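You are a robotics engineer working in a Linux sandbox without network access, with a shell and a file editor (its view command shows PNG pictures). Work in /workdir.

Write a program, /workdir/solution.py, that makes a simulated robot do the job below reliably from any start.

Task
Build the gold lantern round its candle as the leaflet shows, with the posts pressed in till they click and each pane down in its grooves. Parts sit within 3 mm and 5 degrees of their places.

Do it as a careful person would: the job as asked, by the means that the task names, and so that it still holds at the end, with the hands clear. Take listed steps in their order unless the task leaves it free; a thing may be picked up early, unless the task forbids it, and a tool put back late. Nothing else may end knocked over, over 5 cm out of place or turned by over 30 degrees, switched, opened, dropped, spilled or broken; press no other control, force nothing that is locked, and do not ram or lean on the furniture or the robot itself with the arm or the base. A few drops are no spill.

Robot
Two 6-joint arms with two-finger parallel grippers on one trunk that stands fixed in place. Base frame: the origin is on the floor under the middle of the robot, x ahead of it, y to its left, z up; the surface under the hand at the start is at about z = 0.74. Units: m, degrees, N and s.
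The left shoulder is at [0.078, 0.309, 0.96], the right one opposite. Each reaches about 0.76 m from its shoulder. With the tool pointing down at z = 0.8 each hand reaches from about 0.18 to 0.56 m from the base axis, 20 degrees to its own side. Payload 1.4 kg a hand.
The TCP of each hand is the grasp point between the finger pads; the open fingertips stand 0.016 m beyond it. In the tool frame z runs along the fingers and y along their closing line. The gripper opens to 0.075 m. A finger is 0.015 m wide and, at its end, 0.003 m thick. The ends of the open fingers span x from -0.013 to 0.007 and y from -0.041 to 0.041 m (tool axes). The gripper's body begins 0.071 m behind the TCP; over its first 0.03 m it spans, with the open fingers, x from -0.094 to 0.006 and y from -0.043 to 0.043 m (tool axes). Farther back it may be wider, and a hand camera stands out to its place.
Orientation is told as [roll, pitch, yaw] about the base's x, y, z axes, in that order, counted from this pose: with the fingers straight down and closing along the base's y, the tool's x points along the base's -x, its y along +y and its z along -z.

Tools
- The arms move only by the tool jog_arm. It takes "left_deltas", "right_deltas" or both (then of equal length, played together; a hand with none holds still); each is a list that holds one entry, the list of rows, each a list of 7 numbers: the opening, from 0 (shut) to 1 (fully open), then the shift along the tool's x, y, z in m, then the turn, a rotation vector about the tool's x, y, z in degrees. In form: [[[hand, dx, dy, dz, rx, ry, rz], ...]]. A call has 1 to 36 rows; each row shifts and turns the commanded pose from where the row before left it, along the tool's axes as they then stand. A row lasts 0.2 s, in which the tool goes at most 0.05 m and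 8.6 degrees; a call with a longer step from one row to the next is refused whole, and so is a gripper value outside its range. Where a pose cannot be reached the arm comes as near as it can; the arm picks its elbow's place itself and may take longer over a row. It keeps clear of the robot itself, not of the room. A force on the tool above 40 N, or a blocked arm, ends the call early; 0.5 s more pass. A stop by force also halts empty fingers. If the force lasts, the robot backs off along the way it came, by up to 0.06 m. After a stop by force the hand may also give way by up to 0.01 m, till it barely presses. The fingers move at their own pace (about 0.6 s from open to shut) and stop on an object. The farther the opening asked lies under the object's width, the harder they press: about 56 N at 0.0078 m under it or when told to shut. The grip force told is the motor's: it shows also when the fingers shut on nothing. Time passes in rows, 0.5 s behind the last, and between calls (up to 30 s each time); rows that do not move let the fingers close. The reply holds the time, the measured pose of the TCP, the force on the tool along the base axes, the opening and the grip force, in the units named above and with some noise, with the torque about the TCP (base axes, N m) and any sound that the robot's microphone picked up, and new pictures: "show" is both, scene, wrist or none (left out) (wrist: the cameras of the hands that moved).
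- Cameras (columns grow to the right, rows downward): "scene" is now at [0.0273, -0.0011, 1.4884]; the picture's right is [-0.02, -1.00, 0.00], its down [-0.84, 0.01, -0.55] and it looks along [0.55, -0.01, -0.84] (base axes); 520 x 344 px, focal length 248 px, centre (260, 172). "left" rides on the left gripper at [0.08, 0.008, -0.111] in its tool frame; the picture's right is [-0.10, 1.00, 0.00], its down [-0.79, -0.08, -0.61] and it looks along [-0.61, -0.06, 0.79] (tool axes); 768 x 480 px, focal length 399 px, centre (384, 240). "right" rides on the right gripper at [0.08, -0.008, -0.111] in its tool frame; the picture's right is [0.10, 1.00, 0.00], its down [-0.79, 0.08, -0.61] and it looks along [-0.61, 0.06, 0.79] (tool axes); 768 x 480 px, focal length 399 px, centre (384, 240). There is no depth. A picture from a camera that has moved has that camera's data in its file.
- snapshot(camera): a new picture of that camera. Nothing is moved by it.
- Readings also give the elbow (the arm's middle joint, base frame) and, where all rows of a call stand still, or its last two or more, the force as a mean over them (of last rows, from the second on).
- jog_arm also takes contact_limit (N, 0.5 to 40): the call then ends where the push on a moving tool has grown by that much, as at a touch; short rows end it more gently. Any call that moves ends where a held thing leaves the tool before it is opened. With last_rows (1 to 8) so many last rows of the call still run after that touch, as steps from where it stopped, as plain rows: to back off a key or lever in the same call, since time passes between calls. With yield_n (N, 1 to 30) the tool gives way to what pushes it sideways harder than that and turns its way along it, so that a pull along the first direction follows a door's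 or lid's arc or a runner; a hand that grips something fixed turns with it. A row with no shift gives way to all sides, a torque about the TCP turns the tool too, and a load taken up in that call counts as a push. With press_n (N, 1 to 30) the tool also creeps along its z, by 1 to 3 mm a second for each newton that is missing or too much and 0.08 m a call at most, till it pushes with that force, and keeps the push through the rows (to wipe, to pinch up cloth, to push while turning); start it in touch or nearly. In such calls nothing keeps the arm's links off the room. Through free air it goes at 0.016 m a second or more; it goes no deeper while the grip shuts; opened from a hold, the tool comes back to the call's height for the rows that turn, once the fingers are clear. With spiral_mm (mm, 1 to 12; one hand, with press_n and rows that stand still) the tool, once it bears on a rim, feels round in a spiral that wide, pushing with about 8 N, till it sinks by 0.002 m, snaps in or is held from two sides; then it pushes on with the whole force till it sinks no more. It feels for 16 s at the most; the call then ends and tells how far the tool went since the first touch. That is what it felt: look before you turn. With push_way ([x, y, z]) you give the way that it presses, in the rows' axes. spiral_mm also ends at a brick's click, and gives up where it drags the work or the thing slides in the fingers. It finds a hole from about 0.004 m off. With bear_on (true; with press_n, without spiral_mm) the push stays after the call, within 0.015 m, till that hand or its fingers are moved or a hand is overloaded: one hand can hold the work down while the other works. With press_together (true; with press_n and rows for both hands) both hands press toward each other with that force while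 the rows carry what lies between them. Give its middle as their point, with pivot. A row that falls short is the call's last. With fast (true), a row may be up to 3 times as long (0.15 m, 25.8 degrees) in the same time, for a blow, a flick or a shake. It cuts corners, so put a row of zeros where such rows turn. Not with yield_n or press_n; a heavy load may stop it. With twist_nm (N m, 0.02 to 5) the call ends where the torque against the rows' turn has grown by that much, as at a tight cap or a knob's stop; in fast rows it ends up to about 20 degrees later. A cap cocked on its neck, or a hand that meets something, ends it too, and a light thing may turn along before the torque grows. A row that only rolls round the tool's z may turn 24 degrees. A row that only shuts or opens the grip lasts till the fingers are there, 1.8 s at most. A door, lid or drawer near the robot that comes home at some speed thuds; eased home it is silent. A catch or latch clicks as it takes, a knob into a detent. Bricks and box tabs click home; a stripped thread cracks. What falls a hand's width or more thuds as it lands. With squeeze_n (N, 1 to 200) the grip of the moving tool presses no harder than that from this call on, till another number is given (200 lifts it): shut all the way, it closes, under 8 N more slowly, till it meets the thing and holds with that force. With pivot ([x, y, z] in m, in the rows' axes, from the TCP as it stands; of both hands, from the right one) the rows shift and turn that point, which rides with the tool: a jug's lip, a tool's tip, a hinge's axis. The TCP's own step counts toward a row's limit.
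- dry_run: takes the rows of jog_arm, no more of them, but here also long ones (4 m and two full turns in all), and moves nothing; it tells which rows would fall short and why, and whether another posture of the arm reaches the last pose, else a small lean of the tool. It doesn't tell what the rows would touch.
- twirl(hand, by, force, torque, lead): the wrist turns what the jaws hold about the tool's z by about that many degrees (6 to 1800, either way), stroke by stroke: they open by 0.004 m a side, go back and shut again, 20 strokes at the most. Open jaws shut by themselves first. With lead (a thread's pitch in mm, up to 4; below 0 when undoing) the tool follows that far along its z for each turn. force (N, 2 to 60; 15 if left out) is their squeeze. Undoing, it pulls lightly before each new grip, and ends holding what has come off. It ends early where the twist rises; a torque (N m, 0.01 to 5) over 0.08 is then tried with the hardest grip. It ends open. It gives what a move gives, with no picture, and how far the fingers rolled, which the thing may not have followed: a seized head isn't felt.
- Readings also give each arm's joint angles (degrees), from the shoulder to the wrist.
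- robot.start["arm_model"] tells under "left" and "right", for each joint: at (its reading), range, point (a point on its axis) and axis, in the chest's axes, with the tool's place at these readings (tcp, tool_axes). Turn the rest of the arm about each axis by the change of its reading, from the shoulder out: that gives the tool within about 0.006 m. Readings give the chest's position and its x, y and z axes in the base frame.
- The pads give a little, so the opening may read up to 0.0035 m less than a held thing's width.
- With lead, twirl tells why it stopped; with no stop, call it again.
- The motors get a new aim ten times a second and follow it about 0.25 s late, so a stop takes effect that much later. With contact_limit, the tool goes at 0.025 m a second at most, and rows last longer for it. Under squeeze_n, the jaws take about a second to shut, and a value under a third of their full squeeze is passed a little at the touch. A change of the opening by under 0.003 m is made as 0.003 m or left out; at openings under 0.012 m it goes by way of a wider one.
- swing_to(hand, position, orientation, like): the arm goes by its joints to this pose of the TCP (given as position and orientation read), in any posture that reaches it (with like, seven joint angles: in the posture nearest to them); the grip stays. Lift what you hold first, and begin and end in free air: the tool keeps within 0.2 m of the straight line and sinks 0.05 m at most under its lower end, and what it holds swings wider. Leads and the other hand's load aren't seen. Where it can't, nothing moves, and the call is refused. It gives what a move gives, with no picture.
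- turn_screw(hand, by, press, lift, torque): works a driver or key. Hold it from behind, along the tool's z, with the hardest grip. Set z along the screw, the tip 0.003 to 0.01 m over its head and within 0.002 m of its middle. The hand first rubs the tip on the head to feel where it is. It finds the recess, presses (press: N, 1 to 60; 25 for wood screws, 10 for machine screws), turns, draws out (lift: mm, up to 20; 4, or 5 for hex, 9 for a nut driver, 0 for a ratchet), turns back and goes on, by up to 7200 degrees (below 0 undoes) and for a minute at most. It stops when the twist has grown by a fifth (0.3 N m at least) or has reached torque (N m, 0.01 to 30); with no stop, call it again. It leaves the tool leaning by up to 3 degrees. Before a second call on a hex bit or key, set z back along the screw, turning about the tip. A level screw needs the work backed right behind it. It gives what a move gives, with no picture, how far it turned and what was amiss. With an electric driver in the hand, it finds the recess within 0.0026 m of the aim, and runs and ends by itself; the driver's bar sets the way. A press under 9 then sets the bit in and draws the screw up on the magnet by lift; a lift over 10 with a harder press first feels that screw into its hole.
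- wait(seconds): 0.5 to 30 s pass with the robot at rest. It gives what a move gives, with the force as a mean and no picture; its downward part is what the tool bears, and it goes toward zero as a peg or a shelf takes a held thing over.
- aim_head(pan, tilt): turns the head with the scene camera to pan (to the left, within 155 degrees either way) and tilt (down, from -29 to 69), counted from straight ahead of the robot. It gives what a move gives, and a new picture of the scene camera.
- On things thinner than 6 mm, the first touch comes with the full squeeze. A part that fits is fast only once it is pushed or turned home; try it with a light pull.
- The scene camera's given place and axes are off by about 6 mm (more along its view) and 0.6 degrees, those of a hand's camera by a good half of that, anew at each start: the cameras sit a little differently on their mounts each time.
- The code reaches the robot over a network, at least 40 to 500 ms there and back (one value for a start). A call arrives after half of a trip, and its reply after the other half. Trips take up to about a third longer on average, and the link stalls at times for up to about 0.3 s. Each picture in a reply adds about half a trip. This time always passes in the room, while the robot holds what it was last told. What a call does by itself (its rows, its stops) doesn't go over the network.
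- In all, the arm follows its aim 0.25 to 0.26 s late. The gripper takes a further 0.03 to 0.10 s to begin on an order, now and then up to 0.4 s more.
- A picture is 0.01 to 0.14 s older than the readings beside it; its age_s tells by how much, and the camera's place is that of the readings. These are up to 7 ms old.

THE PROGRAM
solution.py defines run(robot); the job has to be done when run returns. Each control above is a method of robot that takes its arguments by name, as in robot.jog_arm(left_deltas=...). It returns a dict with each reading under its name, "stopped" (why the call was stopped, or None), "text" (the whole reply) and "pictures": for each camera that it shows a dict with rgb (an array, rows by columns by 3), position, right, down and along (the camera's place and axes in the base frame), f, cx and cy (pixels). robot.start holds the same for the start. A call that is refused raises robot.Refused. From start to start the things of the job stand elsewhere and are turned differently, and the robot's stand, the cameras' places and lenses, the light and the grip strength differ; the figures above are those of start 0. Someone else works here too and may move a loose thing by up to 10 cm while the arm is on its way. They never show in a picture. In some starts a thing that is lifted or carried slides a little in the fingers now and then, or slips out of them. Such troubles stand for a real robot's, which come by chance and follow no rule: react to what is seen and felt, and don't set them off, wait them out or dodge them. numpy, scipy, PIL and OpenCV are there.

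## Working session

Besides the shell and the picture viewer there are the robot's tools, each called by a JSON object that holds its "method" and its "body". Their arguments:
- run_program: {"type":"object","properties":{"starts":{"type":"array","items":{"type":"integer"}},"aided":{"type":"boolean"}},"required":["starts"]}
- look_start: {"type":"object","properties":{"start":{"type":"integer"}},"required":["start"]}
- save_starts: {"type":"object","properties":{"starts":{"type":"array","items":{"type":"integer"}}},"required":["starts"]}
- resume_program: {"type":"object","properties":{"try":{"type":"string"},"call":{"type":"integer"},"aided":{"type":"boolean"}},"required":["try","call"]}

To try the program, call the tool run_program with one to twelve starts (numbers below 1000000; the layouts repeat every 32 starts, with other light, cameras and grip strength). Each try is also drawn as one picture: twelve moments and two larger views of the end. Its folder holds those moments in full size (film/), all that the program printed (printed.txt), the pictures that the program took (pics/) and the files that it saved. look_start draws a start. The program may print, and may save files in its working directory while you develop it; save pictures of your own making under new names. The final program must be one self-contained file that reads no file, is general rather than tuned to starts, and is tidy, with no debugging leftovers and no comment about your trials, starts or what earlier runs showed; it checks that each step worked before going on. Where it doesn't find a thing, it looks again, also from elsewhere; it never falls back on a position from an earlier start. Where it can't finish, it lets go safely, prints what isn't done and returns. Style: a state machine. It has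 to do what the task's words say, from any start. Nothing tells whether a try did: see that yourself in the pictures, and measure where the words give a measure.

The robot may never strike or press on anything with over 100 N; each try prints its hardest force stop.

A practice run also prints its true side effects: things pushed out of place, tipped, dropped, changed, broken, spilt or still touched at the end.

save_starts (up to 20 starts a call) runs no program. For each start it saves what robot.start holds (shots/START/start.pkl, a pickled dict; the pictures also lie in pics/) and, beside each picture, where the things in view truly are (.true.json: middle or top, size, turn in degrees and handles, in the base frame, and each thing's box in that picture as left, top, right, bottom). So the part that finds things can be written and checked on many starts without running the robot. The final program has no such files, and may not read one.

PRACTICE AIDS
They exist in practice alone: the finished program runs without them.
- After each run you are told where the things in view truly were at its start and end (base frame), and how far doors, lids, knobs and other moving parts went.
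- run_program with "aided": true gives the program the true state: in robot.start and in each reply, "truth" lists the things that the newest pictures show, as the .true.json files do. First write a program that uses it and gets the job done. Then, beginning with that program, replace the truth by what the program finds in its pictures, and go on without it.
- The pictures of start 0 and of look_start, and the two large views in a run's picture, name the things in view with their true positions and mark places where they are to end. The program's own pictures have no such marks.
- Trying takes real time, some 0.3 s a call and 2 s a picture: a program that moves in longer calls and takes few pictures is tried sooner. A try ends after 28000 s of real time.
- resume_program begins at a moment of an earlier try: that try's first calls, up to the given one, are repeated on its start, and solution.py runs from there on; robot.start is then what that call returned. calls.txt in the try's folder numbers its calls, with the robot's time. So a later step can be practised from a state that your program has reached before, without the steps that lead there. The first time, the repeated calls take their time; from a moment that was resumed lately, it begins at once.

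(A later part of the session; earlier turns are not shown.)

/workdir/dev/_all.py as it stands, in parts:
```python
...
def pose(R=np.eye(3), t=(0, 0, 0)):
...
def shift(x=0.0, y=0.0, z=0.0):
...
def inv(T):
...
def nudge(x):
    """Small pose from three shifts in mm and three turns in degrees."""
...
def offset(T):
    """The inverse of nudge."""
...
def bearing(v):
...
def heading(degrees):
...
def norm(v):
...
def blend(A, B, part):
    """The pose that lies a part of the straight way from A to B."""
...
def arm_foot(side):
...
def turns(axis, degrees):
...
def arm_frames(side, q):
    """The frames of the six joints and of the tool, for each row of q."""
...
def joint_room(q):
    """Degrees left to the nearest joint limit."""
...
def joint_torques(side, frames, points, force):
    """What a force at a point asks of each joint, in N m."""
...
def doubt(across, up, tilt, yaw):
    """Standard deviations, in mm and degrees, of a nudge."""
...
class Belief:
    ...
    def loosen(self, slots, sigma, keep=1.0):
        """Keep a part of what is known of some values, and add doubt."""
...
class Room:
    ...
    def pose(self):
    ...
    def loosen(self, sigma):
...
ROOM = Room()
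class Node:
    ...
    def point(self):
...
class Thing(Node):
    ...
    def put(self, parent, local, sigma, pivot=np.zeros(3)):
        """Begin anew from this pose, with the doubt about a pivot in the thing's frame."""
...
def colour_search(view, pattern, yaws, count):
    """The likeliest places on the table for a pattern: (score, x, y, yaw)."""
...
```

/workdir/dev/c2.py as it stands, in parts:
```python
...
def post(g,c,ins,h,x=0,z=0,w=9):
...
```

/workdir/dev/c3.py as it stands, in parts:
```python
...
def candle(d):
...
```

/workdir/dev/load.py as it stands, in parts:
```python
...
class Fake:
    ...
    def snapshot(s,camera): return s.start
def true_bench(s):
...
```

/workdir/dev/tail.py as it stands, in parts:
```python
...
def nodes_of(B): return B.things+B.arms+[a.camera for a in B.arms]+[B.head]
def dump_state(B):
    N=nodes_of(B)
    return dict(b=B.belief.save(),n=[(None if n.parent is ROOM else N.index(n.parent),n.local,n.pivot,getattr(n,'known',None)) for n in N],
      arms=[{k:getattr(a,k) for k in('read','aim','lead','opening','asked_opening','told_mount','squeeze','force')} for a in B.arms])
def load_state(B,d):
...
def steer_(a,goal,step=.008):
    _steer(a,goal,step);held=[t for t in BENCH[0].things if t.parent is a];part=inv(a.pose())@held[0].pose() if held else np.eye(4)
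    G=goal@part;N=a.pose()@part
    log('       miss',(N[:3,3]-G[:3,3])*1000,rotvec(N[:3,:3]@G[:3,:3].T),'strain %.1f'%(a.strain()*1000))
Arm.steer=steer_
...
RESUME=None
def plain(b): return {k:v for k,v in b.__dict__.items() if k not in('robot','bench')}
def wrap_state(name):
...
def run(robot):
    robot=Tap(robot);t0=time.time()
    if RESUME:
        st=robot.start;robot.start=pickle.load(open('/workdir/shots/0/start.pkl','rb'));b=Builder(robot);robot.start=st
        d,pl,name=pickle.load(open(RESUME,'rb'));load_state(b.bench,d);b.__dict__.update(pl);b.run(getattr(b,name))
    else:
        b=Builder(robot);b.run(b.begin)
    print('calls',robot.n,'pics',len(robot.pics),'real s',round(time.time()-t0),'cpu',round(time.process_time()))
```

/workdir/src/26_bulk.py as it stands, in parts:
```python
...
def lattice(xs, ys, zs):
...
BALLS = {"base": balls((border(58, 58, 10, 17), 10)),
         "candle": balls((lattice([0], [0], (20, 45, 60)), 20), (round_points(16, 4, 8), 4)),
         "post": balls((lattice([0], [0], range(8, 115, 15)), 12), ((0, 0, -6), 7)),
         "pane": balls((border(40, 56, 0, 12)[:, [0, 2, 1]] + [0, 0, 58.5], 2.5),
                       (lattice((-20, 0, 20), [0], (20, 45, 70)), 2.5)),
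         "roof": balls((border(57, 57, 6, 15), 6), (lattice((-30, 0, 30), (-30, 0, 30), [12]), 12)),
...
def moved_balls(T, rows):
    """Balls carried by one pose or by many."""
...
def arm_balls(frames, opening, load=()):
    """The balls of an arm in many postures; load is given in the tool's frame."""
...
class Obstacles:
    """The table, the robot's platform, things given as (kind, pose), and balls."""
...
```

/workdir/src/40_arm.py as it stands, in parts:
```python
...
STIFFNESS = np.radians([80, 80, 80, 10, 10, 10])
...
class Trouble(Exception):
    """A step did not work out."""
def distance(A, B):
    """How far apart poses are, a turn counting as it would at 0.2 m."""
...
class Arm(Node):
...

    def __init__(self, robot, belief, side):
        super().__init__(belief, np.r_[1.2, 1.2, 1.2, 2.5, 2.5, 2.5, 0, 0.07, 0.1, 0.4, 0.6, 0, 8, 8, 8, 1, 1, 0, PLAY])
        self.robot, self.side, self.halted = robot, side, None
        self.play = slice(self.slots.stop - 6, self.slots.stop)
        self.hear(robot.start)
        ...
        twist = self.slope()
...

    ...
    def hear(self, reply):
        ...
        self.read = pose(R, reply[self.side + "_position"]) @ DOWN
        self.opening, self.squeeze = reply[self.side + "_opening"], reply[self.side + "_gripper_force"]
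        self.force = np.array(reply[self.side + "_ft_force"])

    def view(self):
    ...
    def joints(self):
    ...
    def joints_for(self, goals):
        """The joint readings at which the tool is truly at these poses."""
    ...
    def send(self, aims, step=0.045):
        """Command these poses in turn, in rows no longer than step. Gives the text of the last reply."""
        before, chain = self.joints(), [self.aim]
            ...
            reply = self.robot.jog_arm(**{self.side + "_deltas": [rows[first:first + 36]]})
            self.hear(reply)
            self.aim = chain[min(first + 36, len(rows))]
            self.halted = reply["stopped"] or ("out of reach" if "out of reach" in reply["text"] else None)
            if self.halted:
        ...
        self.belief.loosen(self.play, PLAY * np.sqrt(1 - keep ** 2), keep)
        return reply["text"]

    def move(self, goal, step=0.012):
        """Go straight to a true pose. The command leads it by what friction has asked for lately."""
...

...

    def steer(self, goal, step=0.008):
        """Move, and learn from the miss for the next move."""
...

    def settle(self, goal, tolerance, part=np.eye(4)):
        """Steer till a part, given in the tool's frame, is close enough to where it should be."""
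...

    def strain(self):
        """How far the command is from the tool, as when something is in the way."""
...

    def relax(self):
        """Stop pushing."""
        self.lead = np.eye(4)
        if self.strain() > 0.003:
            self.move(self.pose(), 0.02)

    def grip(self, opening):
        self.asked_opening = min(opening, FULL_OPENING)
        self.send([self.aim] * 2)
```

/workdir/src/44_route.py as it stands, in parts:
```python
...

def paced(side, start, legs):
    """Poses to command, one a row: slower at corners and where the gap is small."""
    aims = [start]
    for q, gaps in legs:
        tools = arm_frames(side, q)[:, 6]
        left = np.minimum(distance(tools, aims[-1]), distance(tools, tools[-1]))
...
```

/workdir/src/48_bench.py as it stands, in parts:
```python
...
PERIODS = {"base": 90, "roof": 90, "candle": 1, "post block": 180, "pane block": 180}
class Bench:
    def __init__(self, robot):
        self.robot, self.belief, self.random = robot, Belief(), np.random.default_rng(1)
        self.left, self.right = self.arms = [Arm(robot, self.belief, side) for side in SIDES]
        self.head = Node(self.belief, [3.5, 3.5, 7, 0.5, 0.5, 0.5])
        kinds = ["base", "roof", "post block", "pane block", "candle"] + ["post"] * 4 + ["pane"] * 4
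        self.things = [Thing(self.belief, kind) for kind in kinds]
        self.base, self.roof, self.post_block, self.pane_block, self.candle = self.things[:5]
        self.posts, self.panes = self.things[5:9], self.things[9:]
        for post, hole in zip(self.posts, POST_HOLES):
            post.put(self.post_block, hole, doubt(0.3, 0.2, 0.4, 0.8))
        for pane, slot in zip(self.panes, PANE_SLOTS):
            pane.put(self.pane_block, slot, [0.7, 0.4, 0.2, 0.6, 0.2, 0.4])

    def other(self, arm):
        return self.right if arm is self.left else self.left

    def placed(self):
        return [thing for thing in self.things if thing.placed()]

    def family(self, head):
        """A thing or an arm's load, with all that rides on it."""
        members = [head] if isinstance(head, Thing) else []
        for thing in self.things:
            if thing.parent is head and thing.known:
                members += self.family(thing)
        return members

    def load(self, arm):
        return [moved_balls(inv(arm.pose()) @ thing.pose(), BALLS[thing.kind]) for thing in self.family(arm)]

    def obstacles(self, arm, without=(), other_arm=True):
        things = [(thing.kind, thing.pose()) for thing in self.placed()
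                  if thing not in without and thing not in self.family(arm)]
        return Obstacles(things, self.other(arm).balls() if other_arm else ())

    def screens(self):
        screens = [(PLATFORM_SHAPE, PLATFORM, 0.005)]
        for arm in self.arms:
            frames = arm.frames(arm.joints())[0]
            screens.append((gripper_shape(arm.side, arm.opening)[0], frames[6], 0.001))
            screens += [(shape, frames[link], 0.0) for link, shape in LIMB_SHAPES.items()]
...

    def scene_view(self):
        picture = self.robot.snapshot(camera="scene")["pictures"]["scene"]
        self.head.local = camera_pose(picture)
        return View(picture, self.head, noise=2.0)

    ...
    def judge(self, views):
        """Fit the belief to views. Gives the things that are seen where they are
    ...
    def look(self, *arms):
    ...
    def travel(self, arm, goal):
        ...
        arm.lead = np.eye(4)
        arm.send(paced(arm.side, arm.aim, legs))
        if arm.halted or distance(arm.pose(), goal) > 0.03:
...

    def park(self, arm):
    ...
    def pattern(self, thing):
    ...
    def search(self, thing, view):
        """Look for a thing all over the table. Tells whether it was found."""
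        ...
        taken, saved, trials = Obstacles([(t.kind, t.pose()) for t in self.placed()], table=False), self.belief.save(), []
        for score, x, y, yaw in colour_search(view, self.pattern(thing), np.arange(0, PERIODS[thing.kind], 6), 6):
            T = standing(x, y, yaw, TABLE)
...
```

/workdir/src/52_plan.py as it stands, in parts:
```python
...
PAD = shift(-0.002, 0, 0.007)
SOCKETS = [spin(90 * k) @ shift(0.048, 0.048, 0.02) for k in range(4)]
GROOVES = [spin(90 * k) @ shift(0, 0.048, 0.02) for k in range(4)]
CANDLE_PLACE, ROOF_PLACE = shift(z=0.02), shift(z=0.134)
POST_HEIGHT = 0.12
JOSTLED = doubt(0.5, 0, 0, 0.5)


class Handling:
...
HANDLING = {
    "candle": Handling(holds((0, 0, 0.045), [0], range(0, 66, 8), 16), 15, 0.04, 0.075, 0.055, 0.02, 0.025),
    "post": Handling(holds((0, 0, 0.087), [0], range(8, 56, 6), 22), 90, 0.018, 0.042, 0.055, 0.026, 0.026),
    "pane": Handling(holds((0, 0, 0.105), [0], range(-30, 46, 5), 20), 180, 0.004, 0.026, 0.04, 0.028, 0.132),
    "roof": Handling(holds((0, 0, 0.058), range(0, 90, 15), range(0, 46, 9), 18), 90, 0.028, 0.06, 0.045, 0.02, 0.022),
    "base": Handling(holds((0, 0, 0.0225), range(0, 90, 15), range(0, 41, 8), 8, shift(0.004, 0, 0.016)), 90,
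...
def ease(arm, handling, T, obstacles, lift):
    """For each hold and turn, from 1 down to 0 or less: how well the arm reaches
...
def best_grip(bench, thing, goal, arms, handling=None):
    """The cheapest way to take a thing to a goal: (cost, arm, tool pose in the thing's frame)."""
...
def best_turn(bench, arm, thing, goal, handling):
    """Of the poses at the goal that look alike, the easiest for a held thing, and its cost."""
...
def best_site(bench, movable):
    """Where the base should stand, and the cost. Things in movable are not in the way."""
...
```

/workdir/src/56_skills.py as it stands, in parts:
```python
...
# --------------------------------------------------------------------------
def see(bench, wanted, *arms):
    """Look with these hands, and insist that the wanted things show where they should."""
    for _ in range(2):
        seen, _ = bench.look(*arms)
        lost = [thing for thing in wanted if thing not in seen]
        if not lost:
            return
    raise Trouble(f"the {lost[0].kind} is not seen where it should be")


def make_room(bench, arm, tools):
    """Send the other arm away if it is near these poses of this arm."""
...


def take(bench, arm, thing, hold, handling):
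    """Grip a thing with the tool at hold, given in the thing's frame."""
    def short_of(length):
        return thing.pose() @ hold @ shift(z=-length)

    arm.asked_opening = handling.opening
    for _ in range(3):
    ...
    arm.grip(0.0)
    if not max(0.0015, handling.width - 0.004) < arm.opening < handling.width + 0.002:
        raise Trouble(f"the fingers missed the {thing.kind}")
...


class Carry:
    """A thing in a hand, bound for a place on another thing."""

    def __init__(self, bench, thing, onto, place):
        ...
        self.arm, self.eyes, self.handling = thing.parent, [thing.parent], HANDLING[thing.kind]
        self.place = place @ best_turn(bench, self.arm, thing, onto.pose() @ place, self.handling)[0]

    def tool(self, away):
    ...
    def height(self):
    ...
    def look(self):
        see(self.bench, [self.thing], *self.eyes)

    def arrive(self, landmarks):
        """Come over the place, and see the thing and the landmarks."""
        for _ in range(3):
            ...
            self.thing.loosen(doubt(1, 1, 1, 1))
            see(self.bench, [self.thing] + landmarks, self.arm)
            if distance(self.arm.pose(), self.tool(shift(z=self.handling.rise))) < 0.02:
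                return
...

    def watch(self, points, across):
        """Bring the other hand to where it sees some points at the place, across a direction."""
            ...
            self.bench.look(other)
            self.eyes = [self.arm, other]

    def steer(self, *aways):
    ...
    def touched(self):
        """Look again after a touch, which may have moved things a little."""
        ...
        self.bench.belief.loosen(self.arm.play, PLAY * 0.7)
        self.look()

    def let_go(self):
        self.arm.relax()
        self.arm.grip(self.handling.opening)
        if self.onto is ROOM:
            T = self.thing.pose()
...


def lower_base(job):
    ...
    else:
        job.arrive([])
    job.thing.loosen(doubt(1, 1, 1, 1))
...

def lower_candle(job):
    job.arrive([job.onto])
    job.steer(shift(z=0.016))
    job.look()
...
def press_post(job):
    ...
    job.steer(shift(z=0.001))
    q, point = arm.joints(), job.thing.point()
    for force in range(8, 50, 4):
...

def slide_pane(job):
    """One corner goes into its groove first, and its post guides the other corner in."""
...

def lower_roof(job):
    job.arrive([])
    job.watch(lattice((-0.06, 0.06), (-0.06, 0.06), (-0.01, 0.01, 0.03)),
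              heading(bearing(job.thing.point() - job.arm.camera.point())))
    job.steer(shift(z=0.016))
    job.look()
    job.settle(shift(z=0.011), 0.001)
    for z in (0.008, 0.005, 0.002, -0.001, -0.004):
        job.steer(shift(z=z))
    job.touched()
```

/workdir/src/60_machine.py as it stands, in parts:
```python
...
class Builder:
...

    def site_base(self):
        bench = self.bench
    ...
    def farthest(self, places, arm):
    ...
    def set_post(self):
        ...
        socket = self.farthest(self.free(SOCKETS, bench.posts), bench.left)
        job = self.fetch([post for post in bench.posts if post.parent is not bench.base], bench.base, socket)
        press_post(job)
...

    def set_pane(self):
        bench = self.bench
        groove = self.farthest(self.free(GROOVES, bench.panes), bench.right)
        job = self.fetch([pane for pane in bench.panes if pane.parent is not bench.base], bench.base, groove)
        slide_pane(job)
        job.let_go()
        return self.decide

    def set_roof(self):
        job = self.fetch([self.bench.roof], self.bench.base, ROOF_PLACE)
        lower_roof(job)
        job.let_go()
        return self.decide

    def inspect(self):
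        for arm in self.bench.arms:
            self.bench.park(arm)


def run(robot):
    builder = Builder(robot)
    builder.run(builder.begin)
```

```bash
cd /workdir; python - <<'E'
p='/workdir/src/40_arm.py';s=open(p).read()
s=s.replace("        self.robot, self.side, self.halted = robot, side, None\n","        self.robot, self.side = robot, side\n        self.halted, self.clicks, self.weight = None, 0, 0.0\n")
s=s.replace('''        self.opening, self.squeeze = reply[self.side + "_opening"], reply[self.side + "_gripper_force"]
        self.force = np.array(reply[self.side + "_ft_force"])
''','''        self.opening = reply[self.side + "_opening"]
''')
s=s.replace('''in rows no longer than step. Gives the text of the last reply."""''','''in rows no longer than step."""''')
s=s.replace('''            self.hear(reply)
            self.aim = chain''','''            self.hear(reply)
            self.clicks += "snap" in reply["text"]
            self.aim = chain''')
s=s.replace('''        return reply["text"]
''','')
a=s.index("    def move(self");b=s.index("    def steer(self")
s=s[:a]+'''    def aims_for(self, q, push=0.0):
        """What to command so that the soft joints, at the readings q, bear the load and push down."""
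        frames = arm_frames(self.side, q)
        torques = joint_torques(self.side, frames, frames[:, 6, :3, 3], Z * (self.weight - push))
        return arm_frames(self.side, q + torques / STIFFNESS)[:, 6]

    def move(self, goal, step=0.012):
        """Go straight to a true pose. The command leads it by what friction has asked for lately."""
        q = self.joints_for(goal)
        if joint_room(q[0]) < -5:
            raise Trouble(f"the {self.side} arm cannot reach there")
        self.send(self.lead @ self.aims_for(q), step)
        if self.halted:
            raise Trouble(f"the {self.side} arm was halted: {self.halted}")

'''+s[b:]
a=s.index("    def strain(self");b=s.index("    def grip(self")
s=s[:a]+'''    def relax(self):
        """Stop pushing."""
        self.lead, aims = np.eye(4), self.aims_for(self.joints())
        if distance(self.aim, aims[0]) > 0.003:
            self.send(aims, 0.02)

    def holds(self, width):
        return max(0.0015, width - 0.004) < self.opening < width + 0.002

'''+s[b:]
open(p,'w').write(s)

p='/workdir/src/44_route.py';s=open(p).read()
s=s.replace("def paced(side, start, legs):","def paced(arm, legs):").replace("    aims = [start]\n","    aims = [arm.aim]\n").replace("tools = arm_frames(side, q)[:, 6]","tools = arm.aims_for(q)")
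open(p,'w').write(s)
p='/workdir/src/48_bench.py';s=open(p).read()
s=s.replace("paced(arm.side, arm.aim, legs)","paced(arm, legs)")
s=s.replace('''    def scene_view(self):
        picture = self.robot.snapshot(camera="scene")["pictures"]["scene"]
''','''    def scene_view(self, pan=0):
        self.robot.aim_head(pan=pan, tilt=52)
        picture = self.robot.snapshot(camera="scene")["pictures"]["scene"]
''')
s=s.replace('''        for score, x, y, yaw in colour_search(view, self.pattern(thing), np.arange(0, PERIODS[thing.kind], 6), 6):''','''        yaws = np.arange(0, 360 if self.family(thing)[1:] else PERIODS[thing.kind], 6)
        for score, x, y, yaw in colour_search(view, self.pattern(thing), yaws, 6):''')
open(p,'w').write(s)

p='/workdir/src/52_plan.py';s=open(p).read()
s=s.replace("shift(z=0.134)","shift(z=0.132)")
s=s.replace('''JOSTLED = doubt(0.5, 0, 0, 0.5)
''','''JOSTLED = doubt(0.5, 0, 0, 0.5)
WEIGHTS = {"base": 7.0, "roof": 2.3, "candle": 0.7, "post": 0.5, "pane": 0.6}
''')
s=s.replace("0.028, 0.06, 0.045, 0.02, 0.022)","0.028, 0.06, 0.045, 0.02, 0.026)")
s+='''def best_draw(bench, panes, groove):
    """A pane to hold the pane block by, the grip, and a shift of the block that brings all panes in reach."""
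    block, arm, handling = bench.pane_block, bench.right, HANDLING["pane"]
    home, family = block.local, bench.family(block)
    others = Obstacles([(thing.kind, thing.pose()) for thing in bench.placed() if thing not in family], table=False)
    handle = min(panes, key=lambda pane: norm(pane.point()[:2] - arm_foot(arm.side)[:2]))

    def handle_costs():
        return strain(ease(arm, handling, handle.pose(), bench.obstacles(arm, [handle], other_arm=False), 0))

    start, first, options = block.pose(), handle_costs(), [(np.inf, None, None, None)]
    inward = bearing(arm_foot(arm.side) - block.point())
    for turn, length in itertools.product((0, -20, 20, -45, 45), np.arange(0.03, 0.2, 0.025)):
        way = pose(t=heading(inward + turn) * length)
        swept = moved_balls(np.array([blend(start, way @ start, part) for part in np.linspace(0, 1, 8)]), BALLS[block.kind])
        gaps = others.gaps(swept)
        if gaps.min() > min(0.012, gaps[0] - 0.001) and swept[..., 0].min() > 0.25:
            block.local = way @ home
            costs = first + handle_costs() + handling.costs[:, None]
            hold, k = np.unravel_index(costs.argmin(), costs.shape)
            worst = max(best_grip(bench, pane, groove, [arm])[0] for pane in panes if pane is not handle)
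            options.append((costs.min() / 2 + worst + 3 * length + abs(turn) / 200, handle,
                            handling.turns[k] @ handling.holds[hold], way))
            block.local = home
    return min(options, key=lambda option: option[0])


'''
open(p,'w').write(s)

p='/workdir/src/56_skills.py';s=open(p).read()
a=s.index("def see(");b=s.index("def make_room")
s=s[:a]+'''def see(bench, wanted, *arms):
    """Look with these hands, and insist that each wanted thing, or what rides on it, shows where it should."""
    for _ in range(2):
        seen, missing = bench.look(*arms)
        lost = [thing for thing in wanted if sum((t in seen) - (t in missing) for t in bench.family(thing)) < 1]
        if not lost:
            return
    raise Trouble(f"the {lost[0].kind} is not seen where it should be")


'''+s[b:]
s=s.replace('''def take(bench, arm, thing, hold, handling):
    """Grip a thing with the tool at hold, given in the thing's frame."""
    def short_of(length):
        return thing.pose() @ hold @ shift(z=-length)

''','''def grip(bench, arm, thing, hold):
    """Grip a thing with the tool at hold, given in the thing's frame."""
    def short_of(length):
        return thing.pose() @ hold @ shift(z=-length)

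    handling = HANDLING[thing.kind]
''')
a=s.index("    if not max(0.0015");b=s.index("class Carry")
s=s[:a]+'''    if not arm.holds(handling.width):
        raise Trouble(f"the fingers missed the {thing.kind}")


def take(bench, arm, thing, hold):
    """Grip a thing and lift it. The fingers centre it and turn it square to them."""
    grip(bench, arm, thing, hold)
    hold = hold @ nudge(offset(inv(thing.pose() @ hold) @ arm.pose()) * [1, 0, 1, 0, 1, 0])
    thing.parent.loosen(JOSTLED)
    thing.put(arm, inv(hold), doubt(1, 1, 1.5, 1), (hold @ PAD)[:3, 3])
    lifted = shift(z=HANDLING[thing.kind].lift) @ arm.pose()
    arm.weight, arm.lead = sum(WEIGHTS[part.kind] for part in bench.family(arm)), np.eye(4)
    arm.settle(lifted, 0.0025)
    see(bench, [thing], arm)


def drag_block(bench, arm, handle, hold, way):
    """Slide the pane block over the table by one of its panes."""
    block, handling = handle.parent, HANDLING[handle.kind]
    make_room(bench, arm, [way @ handle.pose() @ hold])
    grip(bench, arm, handle, hold)
    start, first = arm.pose(), block.local
    try:
        for part in np.linspace(0, 1, int(norm(way[:3, 3]) / 0.015) + 2)[1:]:
            arm.steer(blend(start, way @ start, part))
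        arm.settle(way @ start, 0.003)
    finally:
        block.local = shift(*(arm.point() - start[:3, 3])[:2]) @ first
        block.loosen(doubt(3, 0, 0, 3))
    arm.relax()
    arm.grip(handling.opening)
    arm.steer(arm.pose() @ shift(z=-handling.back), 0.012)
    see(bench, [block], arm)


def back_off(bench, arm):
    """Get a hand out of a tight place: upward with a load, else backward."""
    load = bench.load(arm)
    lengths = np.arange(0, 0.14 if load else 0.07, 0.01)
    tools = np.array([shift(z=k) @ arm.pose() if load else arm.pose() @ shift(z=-k) for k in lengths])
    q = arm.joints_for(tools)
    gaps = bench.obstacles(arm, other_arm=False).gaps(arm_balls(arm.frames(q), arm.opening, load))
    best = np.where(np.minimum.accumulate(joint_room(q)) > -2, np.minimum(gaps, 0.02), -1).argmax()
    for tool in tools[1:best + 1][::-2][::-1]:
        arm.steer(tool)


'''+s[b:]
s=s.replace('''        self.place = place @ best_turn(bench, self.arm, thing, onto.pose() @ place, self.handling)[0]
''','''        turn, cost = best_turn(bench, self.arm, thing, onto.pose() @ place, self.handling)
        if cost == np.inf:
            raise Trouble(f"the {thing.kind} cannot be set in as it is held")
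        self.place, self.landmarks = place @ turn, []
''')
s=s.replace('''        see(self.bench, [self.thing], *self.eyes)

    def arrive(self, landmarks):
        """Come over the place, and see the thing and the landmarks."""''','''        see(self.bench, [self.thing] + self.landmarks, *self.eyes)

    def arrive(self):''')
s=s.replace("            see(self.bench, [self.thing] + landmarks, self.arm)\n","            self.look()\n")
s=s.replace("            self.eyes = [self.arm, other]\n","            self.eyes, self.landmarks = [self.arm, other], [self.onto]\n")
s=s.replace("    job.arrive([job.onto])\n","    job.landmarks = [job.onto]\n    job.arrive()\n").replace("job.arrive([])","job.arrive()")
s=s.replace('''    def let_go(self):
        self.arm.relax()
''','''    def let_go(self):
        self.arm.weight = 0.0
        self.arm.relax()
''')
a=s.index("    q, point = arm.joints(), job.thing.point()");b=s.index("def slide_pane")
s=s[:a]+'''    q, clicks = arm.joints(), arm.clicks
    for force in range(8, 50, 4):
        arm.send(arm.aims_for(q, force), 0.01)
        if arm.clicks > clicks or arm.halted:
            break
    arm.send(arm.aims_for(q), 0.015)
    if arm.clicks == clicks:
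        raise Trouble("the post did not click")


'''+s[b:]
a=s.index("def lower_roof")
s=s[:a]+'''def lower_roof(job):
    job.arrive()
    job.watch(lattice((-0.06, 0.06), (-0.06, 0.06), (-0.1, -0.05, -0.01, 0.02)),
              heading(bearing(job.thing.point() - job.arm.camera.point())))
    for _ in range(4):
        job.steer(shift(z=0.018))
        job.look()
        job.steer(shift(z=0.014))
        job.settle(shift(z=0.0105), 0.0009)
        job.steer(shift(z=0.007), shift(z=0.003), shift(z=-0.001))
        job.touched()
        if job.height() < 0.0028:
            return
        job.arm.relax()
    raise Trouble("the roof does not go down over the posts")


'''
open(p,'w').write(s)

p='/workdir/src/60_machine.py';s=open(p).read()
a=s.index("    def __init__");b=s.index("    def site_base")
s=s[:a]+'''    def __init__(self, robot):
        self.robot, self.bench = robot, Bench(robot)
        self.sited, self.troubles = False, 0
        self.drawn = None

    def run(self, state):
        while state:
            try:
                state = state()
            except (Trouble, self.robot.Refused) as trouble:
                print("Trouble:", trouble)
                self.troubles += 1
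                state = self.recover if self.troubles < 4 else None

    def recover(self):
        bench = self.bench
        for arm in bench.arms:
            for thing in bench.family(arm)[:1]:
                if not arm.holds(HANDLING[thing.kind].width):
                    print(f"The {thing.kind} has slipped out of the fingers.")
                    thing.parent, thing.known, arm.weight = ROOM, False, 0.0
            arm.relax()
            if not bench.family(arm) and arm.asked_opening == 0:
                arm.grip(arm.opening + 0.02)
            back_off(bench, arm)
        return self.survey

    def survey(self):
        bench = self.bench
        for arm in bench.arms:
            bench.park(arm)
        view = bench.scene_view()
        if bench.placed():
            seen, missing = bench.judge([view])
            for thing in bench.things:
                if thing.parent is ROOM and sum((t in seen) - (t in missing) for t in bench.family(thing)) < 1:
                    thing.known = False
        for thing in bench.things:
            if not thing.known and not (thing.kind in PERIODS and bench.search(thing, view)):
                self.troubles += 9
                raise Trouble(f"the {thing.kind} is not found")
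        for arm in bench.arms:
            bench.look(arm)
        return self.decide

    def seated(self, part):
        if part.parent is not self.bench.base:
            return False
        error = self.bench.belief.x[part.slots]
        return norm(error[:3]) < 2.5 and norm(error[3:5]) < 3

    def free(self, places, parts):
        """The places on the base that none of these parts is in."""
        taken = [part.local for part in parts if self.seated(part)]
        return [place for place in places if all(norm(place[:3, 3] - T[:3, 3]) > 0.01 for T in taken)]

    def decide(self):
        bench = self.bench
        if not self.sited:
            return self.site_base
        if not self.seated(bench.candle):
            return self.set_candle
        if self.free(SOCKETS, bench.posts):
            return self.set_post
        if self.free(GROOVES, bench.panes):
            return self.set_pane
        if not self.seated(bench.roof):
            return self.set_roof
        return self.inspect

    def fetch(self, things, onto, place):
        """Lift whichever of these things is easiest to take to a place, unless one is in a hand."""
        bench, goal = self.bench, onto.pose() @ place
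        for thing in things:
            if thing.parent in bench.arms:
                return Carry(bench, thing, onto, place)
        options = [(*best_grip(bench, thing, goal, bench.arms), thing) for thing in things]
        cost, arm, hold, thing = min(options, key=lambda option: option[0])
        if cost == np.inf:
            raise Trouble(f"no hand can take a {thing.kind} to its place")
        take(bench, arm, thing, hold)
        return Carry(bench, thing, onto, place)

'''+s[b:]
s=s.replace("[post for post in bench.posts if post.parent is not bench.base]","[post for post in bench.posts if not self.seated(post)]")
a=s.index("    def set_pane");b=s.index("    def set_roof")
s=s[:a]+'''    def set_pane(self):
        bench = self.bench
        groove = self.farthest(self.free(GROOVES, bench.panes), bench.right)
        panes = [pane for pane in bench.panes if not self.seated(pane)]
        if self.drawn:
            panes.remove(self.drawn[0])
            if not panes:
                return self.return_block
        elif len(panes) > 1 and all(pane.parent is bench.pane_block for pane in panes):
            goal = bench.base.pose() @ groove
            worst = max(best_grip(bench, pane, goal, bench.arms)[0] for pane in panes)
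            if worst > 1.6:
                cost, handle, hold, way = best_draw(bench, panes, goal)
                if cost < worst:
                    self.drawn = handle, hold, bench.pane_block.point()
                    drag_block(bench, bench.right, handle, hold, way)
                    return self.decide
        job = self.fetch(panes, bench.base, groove)
        slide_pane(job)
        job.let_go()
        return self.decide

    def return_block(self):
        handle, hold, home = self.drawn
        drag_block(self.bench, self.bench.right, handle, hold, shift(*(home - self.bench.pane_block.point())[:2]))
        self.drawn = None
        return self.decide

'''+s[b:]
s=s.replace("builder.run(builder.begin)","builder.run(builder.survey)")
open(p,'w').write(s)

p='/workdir/dev/tail.py';s=open(p).read()
s=s.replace("'told_mount','squeeze','force'","'told_mount','weight'").replace("b.run(b.begin)","b.run(b.survey)")
s=s.replace("'strain %.1f'%(a.strain()*1000)","'lead',((a.lead@a.read)[:3,3]-a.read[:3,3])*1000")
s=s.replace("def plain(b): return {k:v for k,v in b.__dict__.items() if k not in('robot','bench')}","""def swap(v,f):
    if isinstance(v,(list,tuple,set)): return type(v)(swap(x,f) for x in v)
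    if isinstance(v,dict): return {swap(k,f):swap(x,f) for k,x in v.items()}
    return f(v)
def plain(b): return swap({k:v for k,v in b.__dict__.items() if k not in('robot','bench')},lambda v:'#%d'%nodes_of(b.bench).index(v) if isinstance(v,Node) else v)
def unplain(b,d): return swap(d,lambda v:nodes_of(b.bench)[int(v[1:])] if isinstance(v,str) and v[:1]=='#' else v)""")
s=s.replace("b.__dict__.update(pl)","b.__dict__.update(unplain(b,pl))")
open(p,'w').write(s)
E
dev/mk.sh; cat > dev/p2.py <<'E'
from load import *
for s in range(32):
    B=true_bench(s);t=time.time();o='%2d'%s
    B.candle.put(B.base,CANDLE_PLACE,np.zeros(6))
    c,T=best_site(B,[B.base,B.candle]);B.base.local=T
    for p,S in zip(B.posts,SOCKETS): p.put(B.base,S,np.zeros(6))
    g=max(GROOVES,key=lambda S:norm((T@S)[:2,3]-arm_foot('right')[:2]))
    cs=[best_grip(B,p,T@g,B.arms)[0] for p in B.panes];o+=' %s'%np.array(cs)
    if max(cs)>1.6:
        t=time.time();c,h,hold,way=best_draw(B,B.panes,T@g);o+=' draw %.2f %s %.1fs'%(c,None if way is None else way[:2,3],time.time()-t)
    print(o)
E
cd dev; python p2.py
```

```text
 0 [0.2  0.15 0.14 0.14]
 1 [0.14 0.14 0.14 0.14]
 2 [0.14 0.14 0.58  inf] draw 0.45 [-0.1   0.03] 1.6s
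 3 [0.14 0.14 0.14 0.35]
 4 [0.14 0.14 0.14 0.14]
 5 [0.76  inf  inf  inf] draw 1.10 [-0.18 -0.  ] 1.7s
 6 [0.14 0.14 0.14 0.15]
 7 [0.14 0.14 0.14 0.14]
 8 [0.03 0.03 0.03 0.08]
 9 [0.15 0.78  inf  inf] draw 0.62 [-0.15  0.02] 1.9s
10 [0.14 0.14 0.14 0.14]
11 [0.17 0.25 0.25 0.25]
12 [0.09 0.08 0.08 0.08]
13 [0.13 0.13 0.13 0.13]
14 [0.08 0.08 0.08 0.08]
15 [0.14 0.14 0.14 0.14]
16 [0.14 0.14 0.18 1.92] draw 0.34 [-0.05  0.01] 1.5s
17 [0.25 0.25 0.25 0.84]
18 [0.19 0.19 0.19 0.26]
19 [0.14 0.14 0.14 0.14]
20 [0.14 0.14 0.14 0.14]
21 [0.14 0.14 0.14 0.72]
22 [0.16 0.16 0.16 0.16]
23 [0.15 0.15 0.15 0.15]
24 [0.14 0.14 0.14 0.14]
25 [0.16 0.16 0.16 0.2 ]
26 [0.14 0.14 0.14 0.58]
27 [0.14 0.14 0.14 0.14]
28 [0.19 0.19 0.19 0.31]
29 [0.1 0.1 0.1 0.1]
30 [0.08 0.11 0.81  inf] draw 0.41 [-0.1   0.01] 1.5s
31 [0.14 0.14 0.14 0.14]
```

```bash
cd /workdir; ls; wc -l src/*.py dev/*; cat dev/mk.sh; cat dev/tail.py
```

```text
dev
old
pics
runs
shots
solution.py
src
start0
view
    10 src/00_head.py
    90 src/10_geometry.py
    86 src/12_kinematics.py
    77 src/20_shapes_core.py
    21 src/22_gripper.py
    69 src/24_parts.py
    94 src/26_bulk.py
   101 src/28_belief.py
   214 src/30_vision.py
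    76 src/32_search.py
   152 src/40_arm.py
    68 src/44_route.py
   147 src/48_bench.py
   187 src/52_plan.py
   258 src/56_skills.py
   158 src/60_machine.py
  1808 dev/_all.py
     4 dev/a1.py
    19 dev/c1.py
    29 dev/c2.py
    44 dev/c3.py
    11 dev/cams.py
    12 dev/crop.py
   350 dev/e1.pkl
    35 dev/e1.py
    17 dev/e2.py
    24 dev/exp1.py
    21 dev/exp2.py
    34 dev/exp3.py
    27 dev/exp4.py
    35 dev/exp5.py
    23 dev/exp6.py
    38 dev/kin.py
    18 dev/kin0.py
    27 dev/kin_.py
     4 dev/lg.sh
    29 dev/lib0.py
    43 dev/lib1.py
    42 dev/load.py
     3 dev/mk.sh
    14 dev/mont.py
     9 dev/p1.py
    11 dev/p2.py
    17 dev/r1.py
    32 dev/r2.py
    19 dev/s1.py
    13 dev/s2.py
    10 dev/s3.py
    10 dev/show.py
    17 dev/survey.py
    14 dev/survey2.py
     8 dev/t1.py
    14 dev/t2.py
    13 dev/t3.py
    28 dev/t4.py
    28 dev/t5.py
    15 dev/t6.py
    95 dev/tail.py
    45 dev/v.py
    40 dev/vis0.py
    40 dev/x1.py
    25 dev/x2.py
    32 dev/x3.py
    13 dev/x4.py
    14 dev/z.py
    18 dev/zoom.py
  5099 total
#!/bin/bash
# mk.sh [extra files]: build solution.py with the harness
cd /workdir; cat src/*.py dev/tail.py "$@" > solution.py; python -c "import ast;ast.parse(open('solution.py').read())"

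# ======================= development harness =======================
import pickle,time,os,sys
np.set_printoptions(precision=2,suppress=True,linewidth=170)
LOGF=open('log.txt','w',buffering=1)
def log(*a): print(*a,file=LOGF)
class Tap:
    def __init__(s,r): s.r=r;s.start=r.start;s.Refused=r.Refused;s.n=0;s.truth=None;s.last=None
    def __getattr__(s,name):
        f=getattr(s.r,name)
        def call(**k):
            rep=f(**k);s.n+=1;s.last=rep
            if 'truth' in rep: s.truth=rep['truth']
            if name in('snapshot','aim_head'): s.pics.append((len(s.pics),k.get('camera','scene')))
            elif name in('jog_arm','wait'):
                side='left' if 'left_deltas' in k else 'right';rows=np.array(k.get(side+'_deltas',[[[0]*7]])[0])
                extra=[x for x in rep['text'].split('\n') if not x.startswith(('left_','right_','chest','head','t:','right joints','left joints','The pict'))]
                log('%4d'%s.n,'t%.1f'%rep['t'],side[0],len(rows),'rows sum',np.round(rows[:,1:4].sum(0)*1000,1),'at',np.round(np.array(rep[side+'_position'])*1000,1),'F',rep[side+'_ft_force'],'op',rep[side+'_opening'],rep['stopped'] or '',extra or '',{a:b for a,b in k.items() if 'deltas' not in a} or '')
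            return rep
        return call
    pics=[]
def nodes_of(B): return B.things+B.arms+[a.camera for a in B.arms]+[B.head]
def dump_state(B):
    N=nodes_of(B)
    return dict(b=B.belief.save(),n=[(None if n.parent is ROOM else N.index(n.parent),n.local,n.pivot,getattr(n,'known',None)) for n in N],
      arms=[{k:getattr(a,k) for k in('read','aim','lead','opening','asked_opening','told_mount','weight')} for a in B.arms])
def load_state(B,d):
    N=nodes_of(B);B.belief.restore(d['b'])
    for n,(p,l,pv,kn) in zip(N,d['n']):
        n.parent=ROOM if p is None else N[p];n.local=l;n.pivot=pv
        if kn is not None: n.known=kn
    for a,v in zip(B.arms,d['arms']): a.__dict__.update(v)
def label(B,t): return t.kind.replace(' block','B')+(str((B.posts+B.panes).index(t)%4) if t in B.posts+B.panes else '')
_judge=Bench.judge;_fit=Bench.fit
def fit_(B,views,things=None):
    B.last_fit=_fit(B,views,things);return B.last_fit
def judge_(B,views):
    t=time.process_time();before=dump_state(B);old={th:th.pose() for th in B.placed()}
    seen,missing=_judge(B,views);f=B.last_fit;R=B.robot
    pics=R.pics[-len(views):]
    pickle.dump(dict(before=before,after=dump_state(B),pics=pics),open('look_%03d.pkl'%R.n,'wb'))
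    log('%4d'%R.n,'LOOK',' '.join(c[0] for _,c in pics),' '.join('%s:%d/%.2f'%(label(B,th),f.count(th),f.share(th)) for th in f.met if f.count(th)),'MISSING' if missing else '',[label(B,m) for m in missing] or '','%.1fs'%(time.process_time()-t))
    return seen,missing
Bench.judge=judge_;Bench.fit=fit_
_settle=Arm.settle
def settle_(a,goal,tol,part=np.eye(4)):
    n=a.robot.n;_settle(a,goal,tol,part)
    log('     settle',a.robot.n-n,'calls, left',offset(inv(goal@part)@a.pose()@part))
Arm.settle=settle_
_miss=miss
def miss(A,B):
    if sys._getframe(1).f_code.co_name=='align': log('     align',offset(inv(B)@A))
    return _miss(A,B)

_steer=Arm.steer
def steer_(a,goal,step=.008):
    _steer(a,goal,step);held=[t for t in BENCH[0].things if t.parent is a];part=inv(a.pose())@held[0].pose() if held else np.eye(4)
    G=goal@part;N=a.pose()@part
    log('       miss',(N[:3,3]-G[:3,3])*1000,rotvec(N[:3,:3]@G[:3,:3].T),'lead',((a.lead@a.read)[:3,3]-a.read[:3,3])*1000)
Arm.steer=steer_
BENCH=[]
_binit=Bench.__init__
def binit(B,robot): BENCH[:]=[B];_binit(B,robot)
Bench.__init__=binit


_let=Carry.let_go
def let_(j):
    a=offset(j.away());_let(j);log('   LEFT',label(j.bench,j.thing),j.arm.side,a,offset(j.away()))
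Carry.let_go=let_
RESUME=None
def swap(v,f):
    if isinstance(v,(list,tuple,set)): return type(v)(swap(x,f) for x in v)
    if isinstance(v,dict): return {swap(k,f):swap(x,f) for k,x in v.items()}
    return f(v)
def plain(b): return swap({k:v for k,v in b.__dict__.items() if k not in('robot','bench')},lambda v:'#%d'%nodes_of(b.bench).index(v) if isinstance(v,Node) else v)
def unplain(b,d): return swap(d,lambda v:nodes_of(b.bench)[int(v[1:])] if isinstance(v,str) and v[:1]=='#' else v)
def wrap_state(name):
    f=getattr(Builder,name)
    def g(b):
        log('%4d'%b.robot.n,'t STATE',name)
        pickle.dump((dump_state(b.bench),plain(b),name),open('state_%03d.pkl'%b.robot.n,'wb'))
        try: return f(b)
        except Exception as e:
            log('%4d'%b.robot.n,'t TROUBLE',repr(e));print(b.robot.n,name,end=' ');raise
    setattr(Builder,name,g)
for n_ in [n for n,f in Builder.__dict__.items() if callable(f) and n not in('__init__','run','decide') and f.__code__.co_argcount==1 and n.split('_')[0] in('survey','site','set','inspect','recover','draw','return','give','raise','right','find','regrip','mend')]: wrap_state(n_)
def run(robot):
    robot=Tap(robot);t0=time.time()
    if RESUME:
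        st=robot.start;robot.start=pickle.load(open('/workdir/shots/0/start.pkl','rb'));b=Builder(robot);robot.start=st
        d,pl,name=pickle.load(open(RESUME,'rb'));load_state(b.bench,d);b.__dict__.update(unplain(b,pl));b.run(getattr(b,name))
    else:
        b=Builder(robot);b.run(b.survey)
    print('calls',robot.n,'pics',len(robot.pics),'real s',round(time.time()-t0),'cpu',round(time.process_time()))
```

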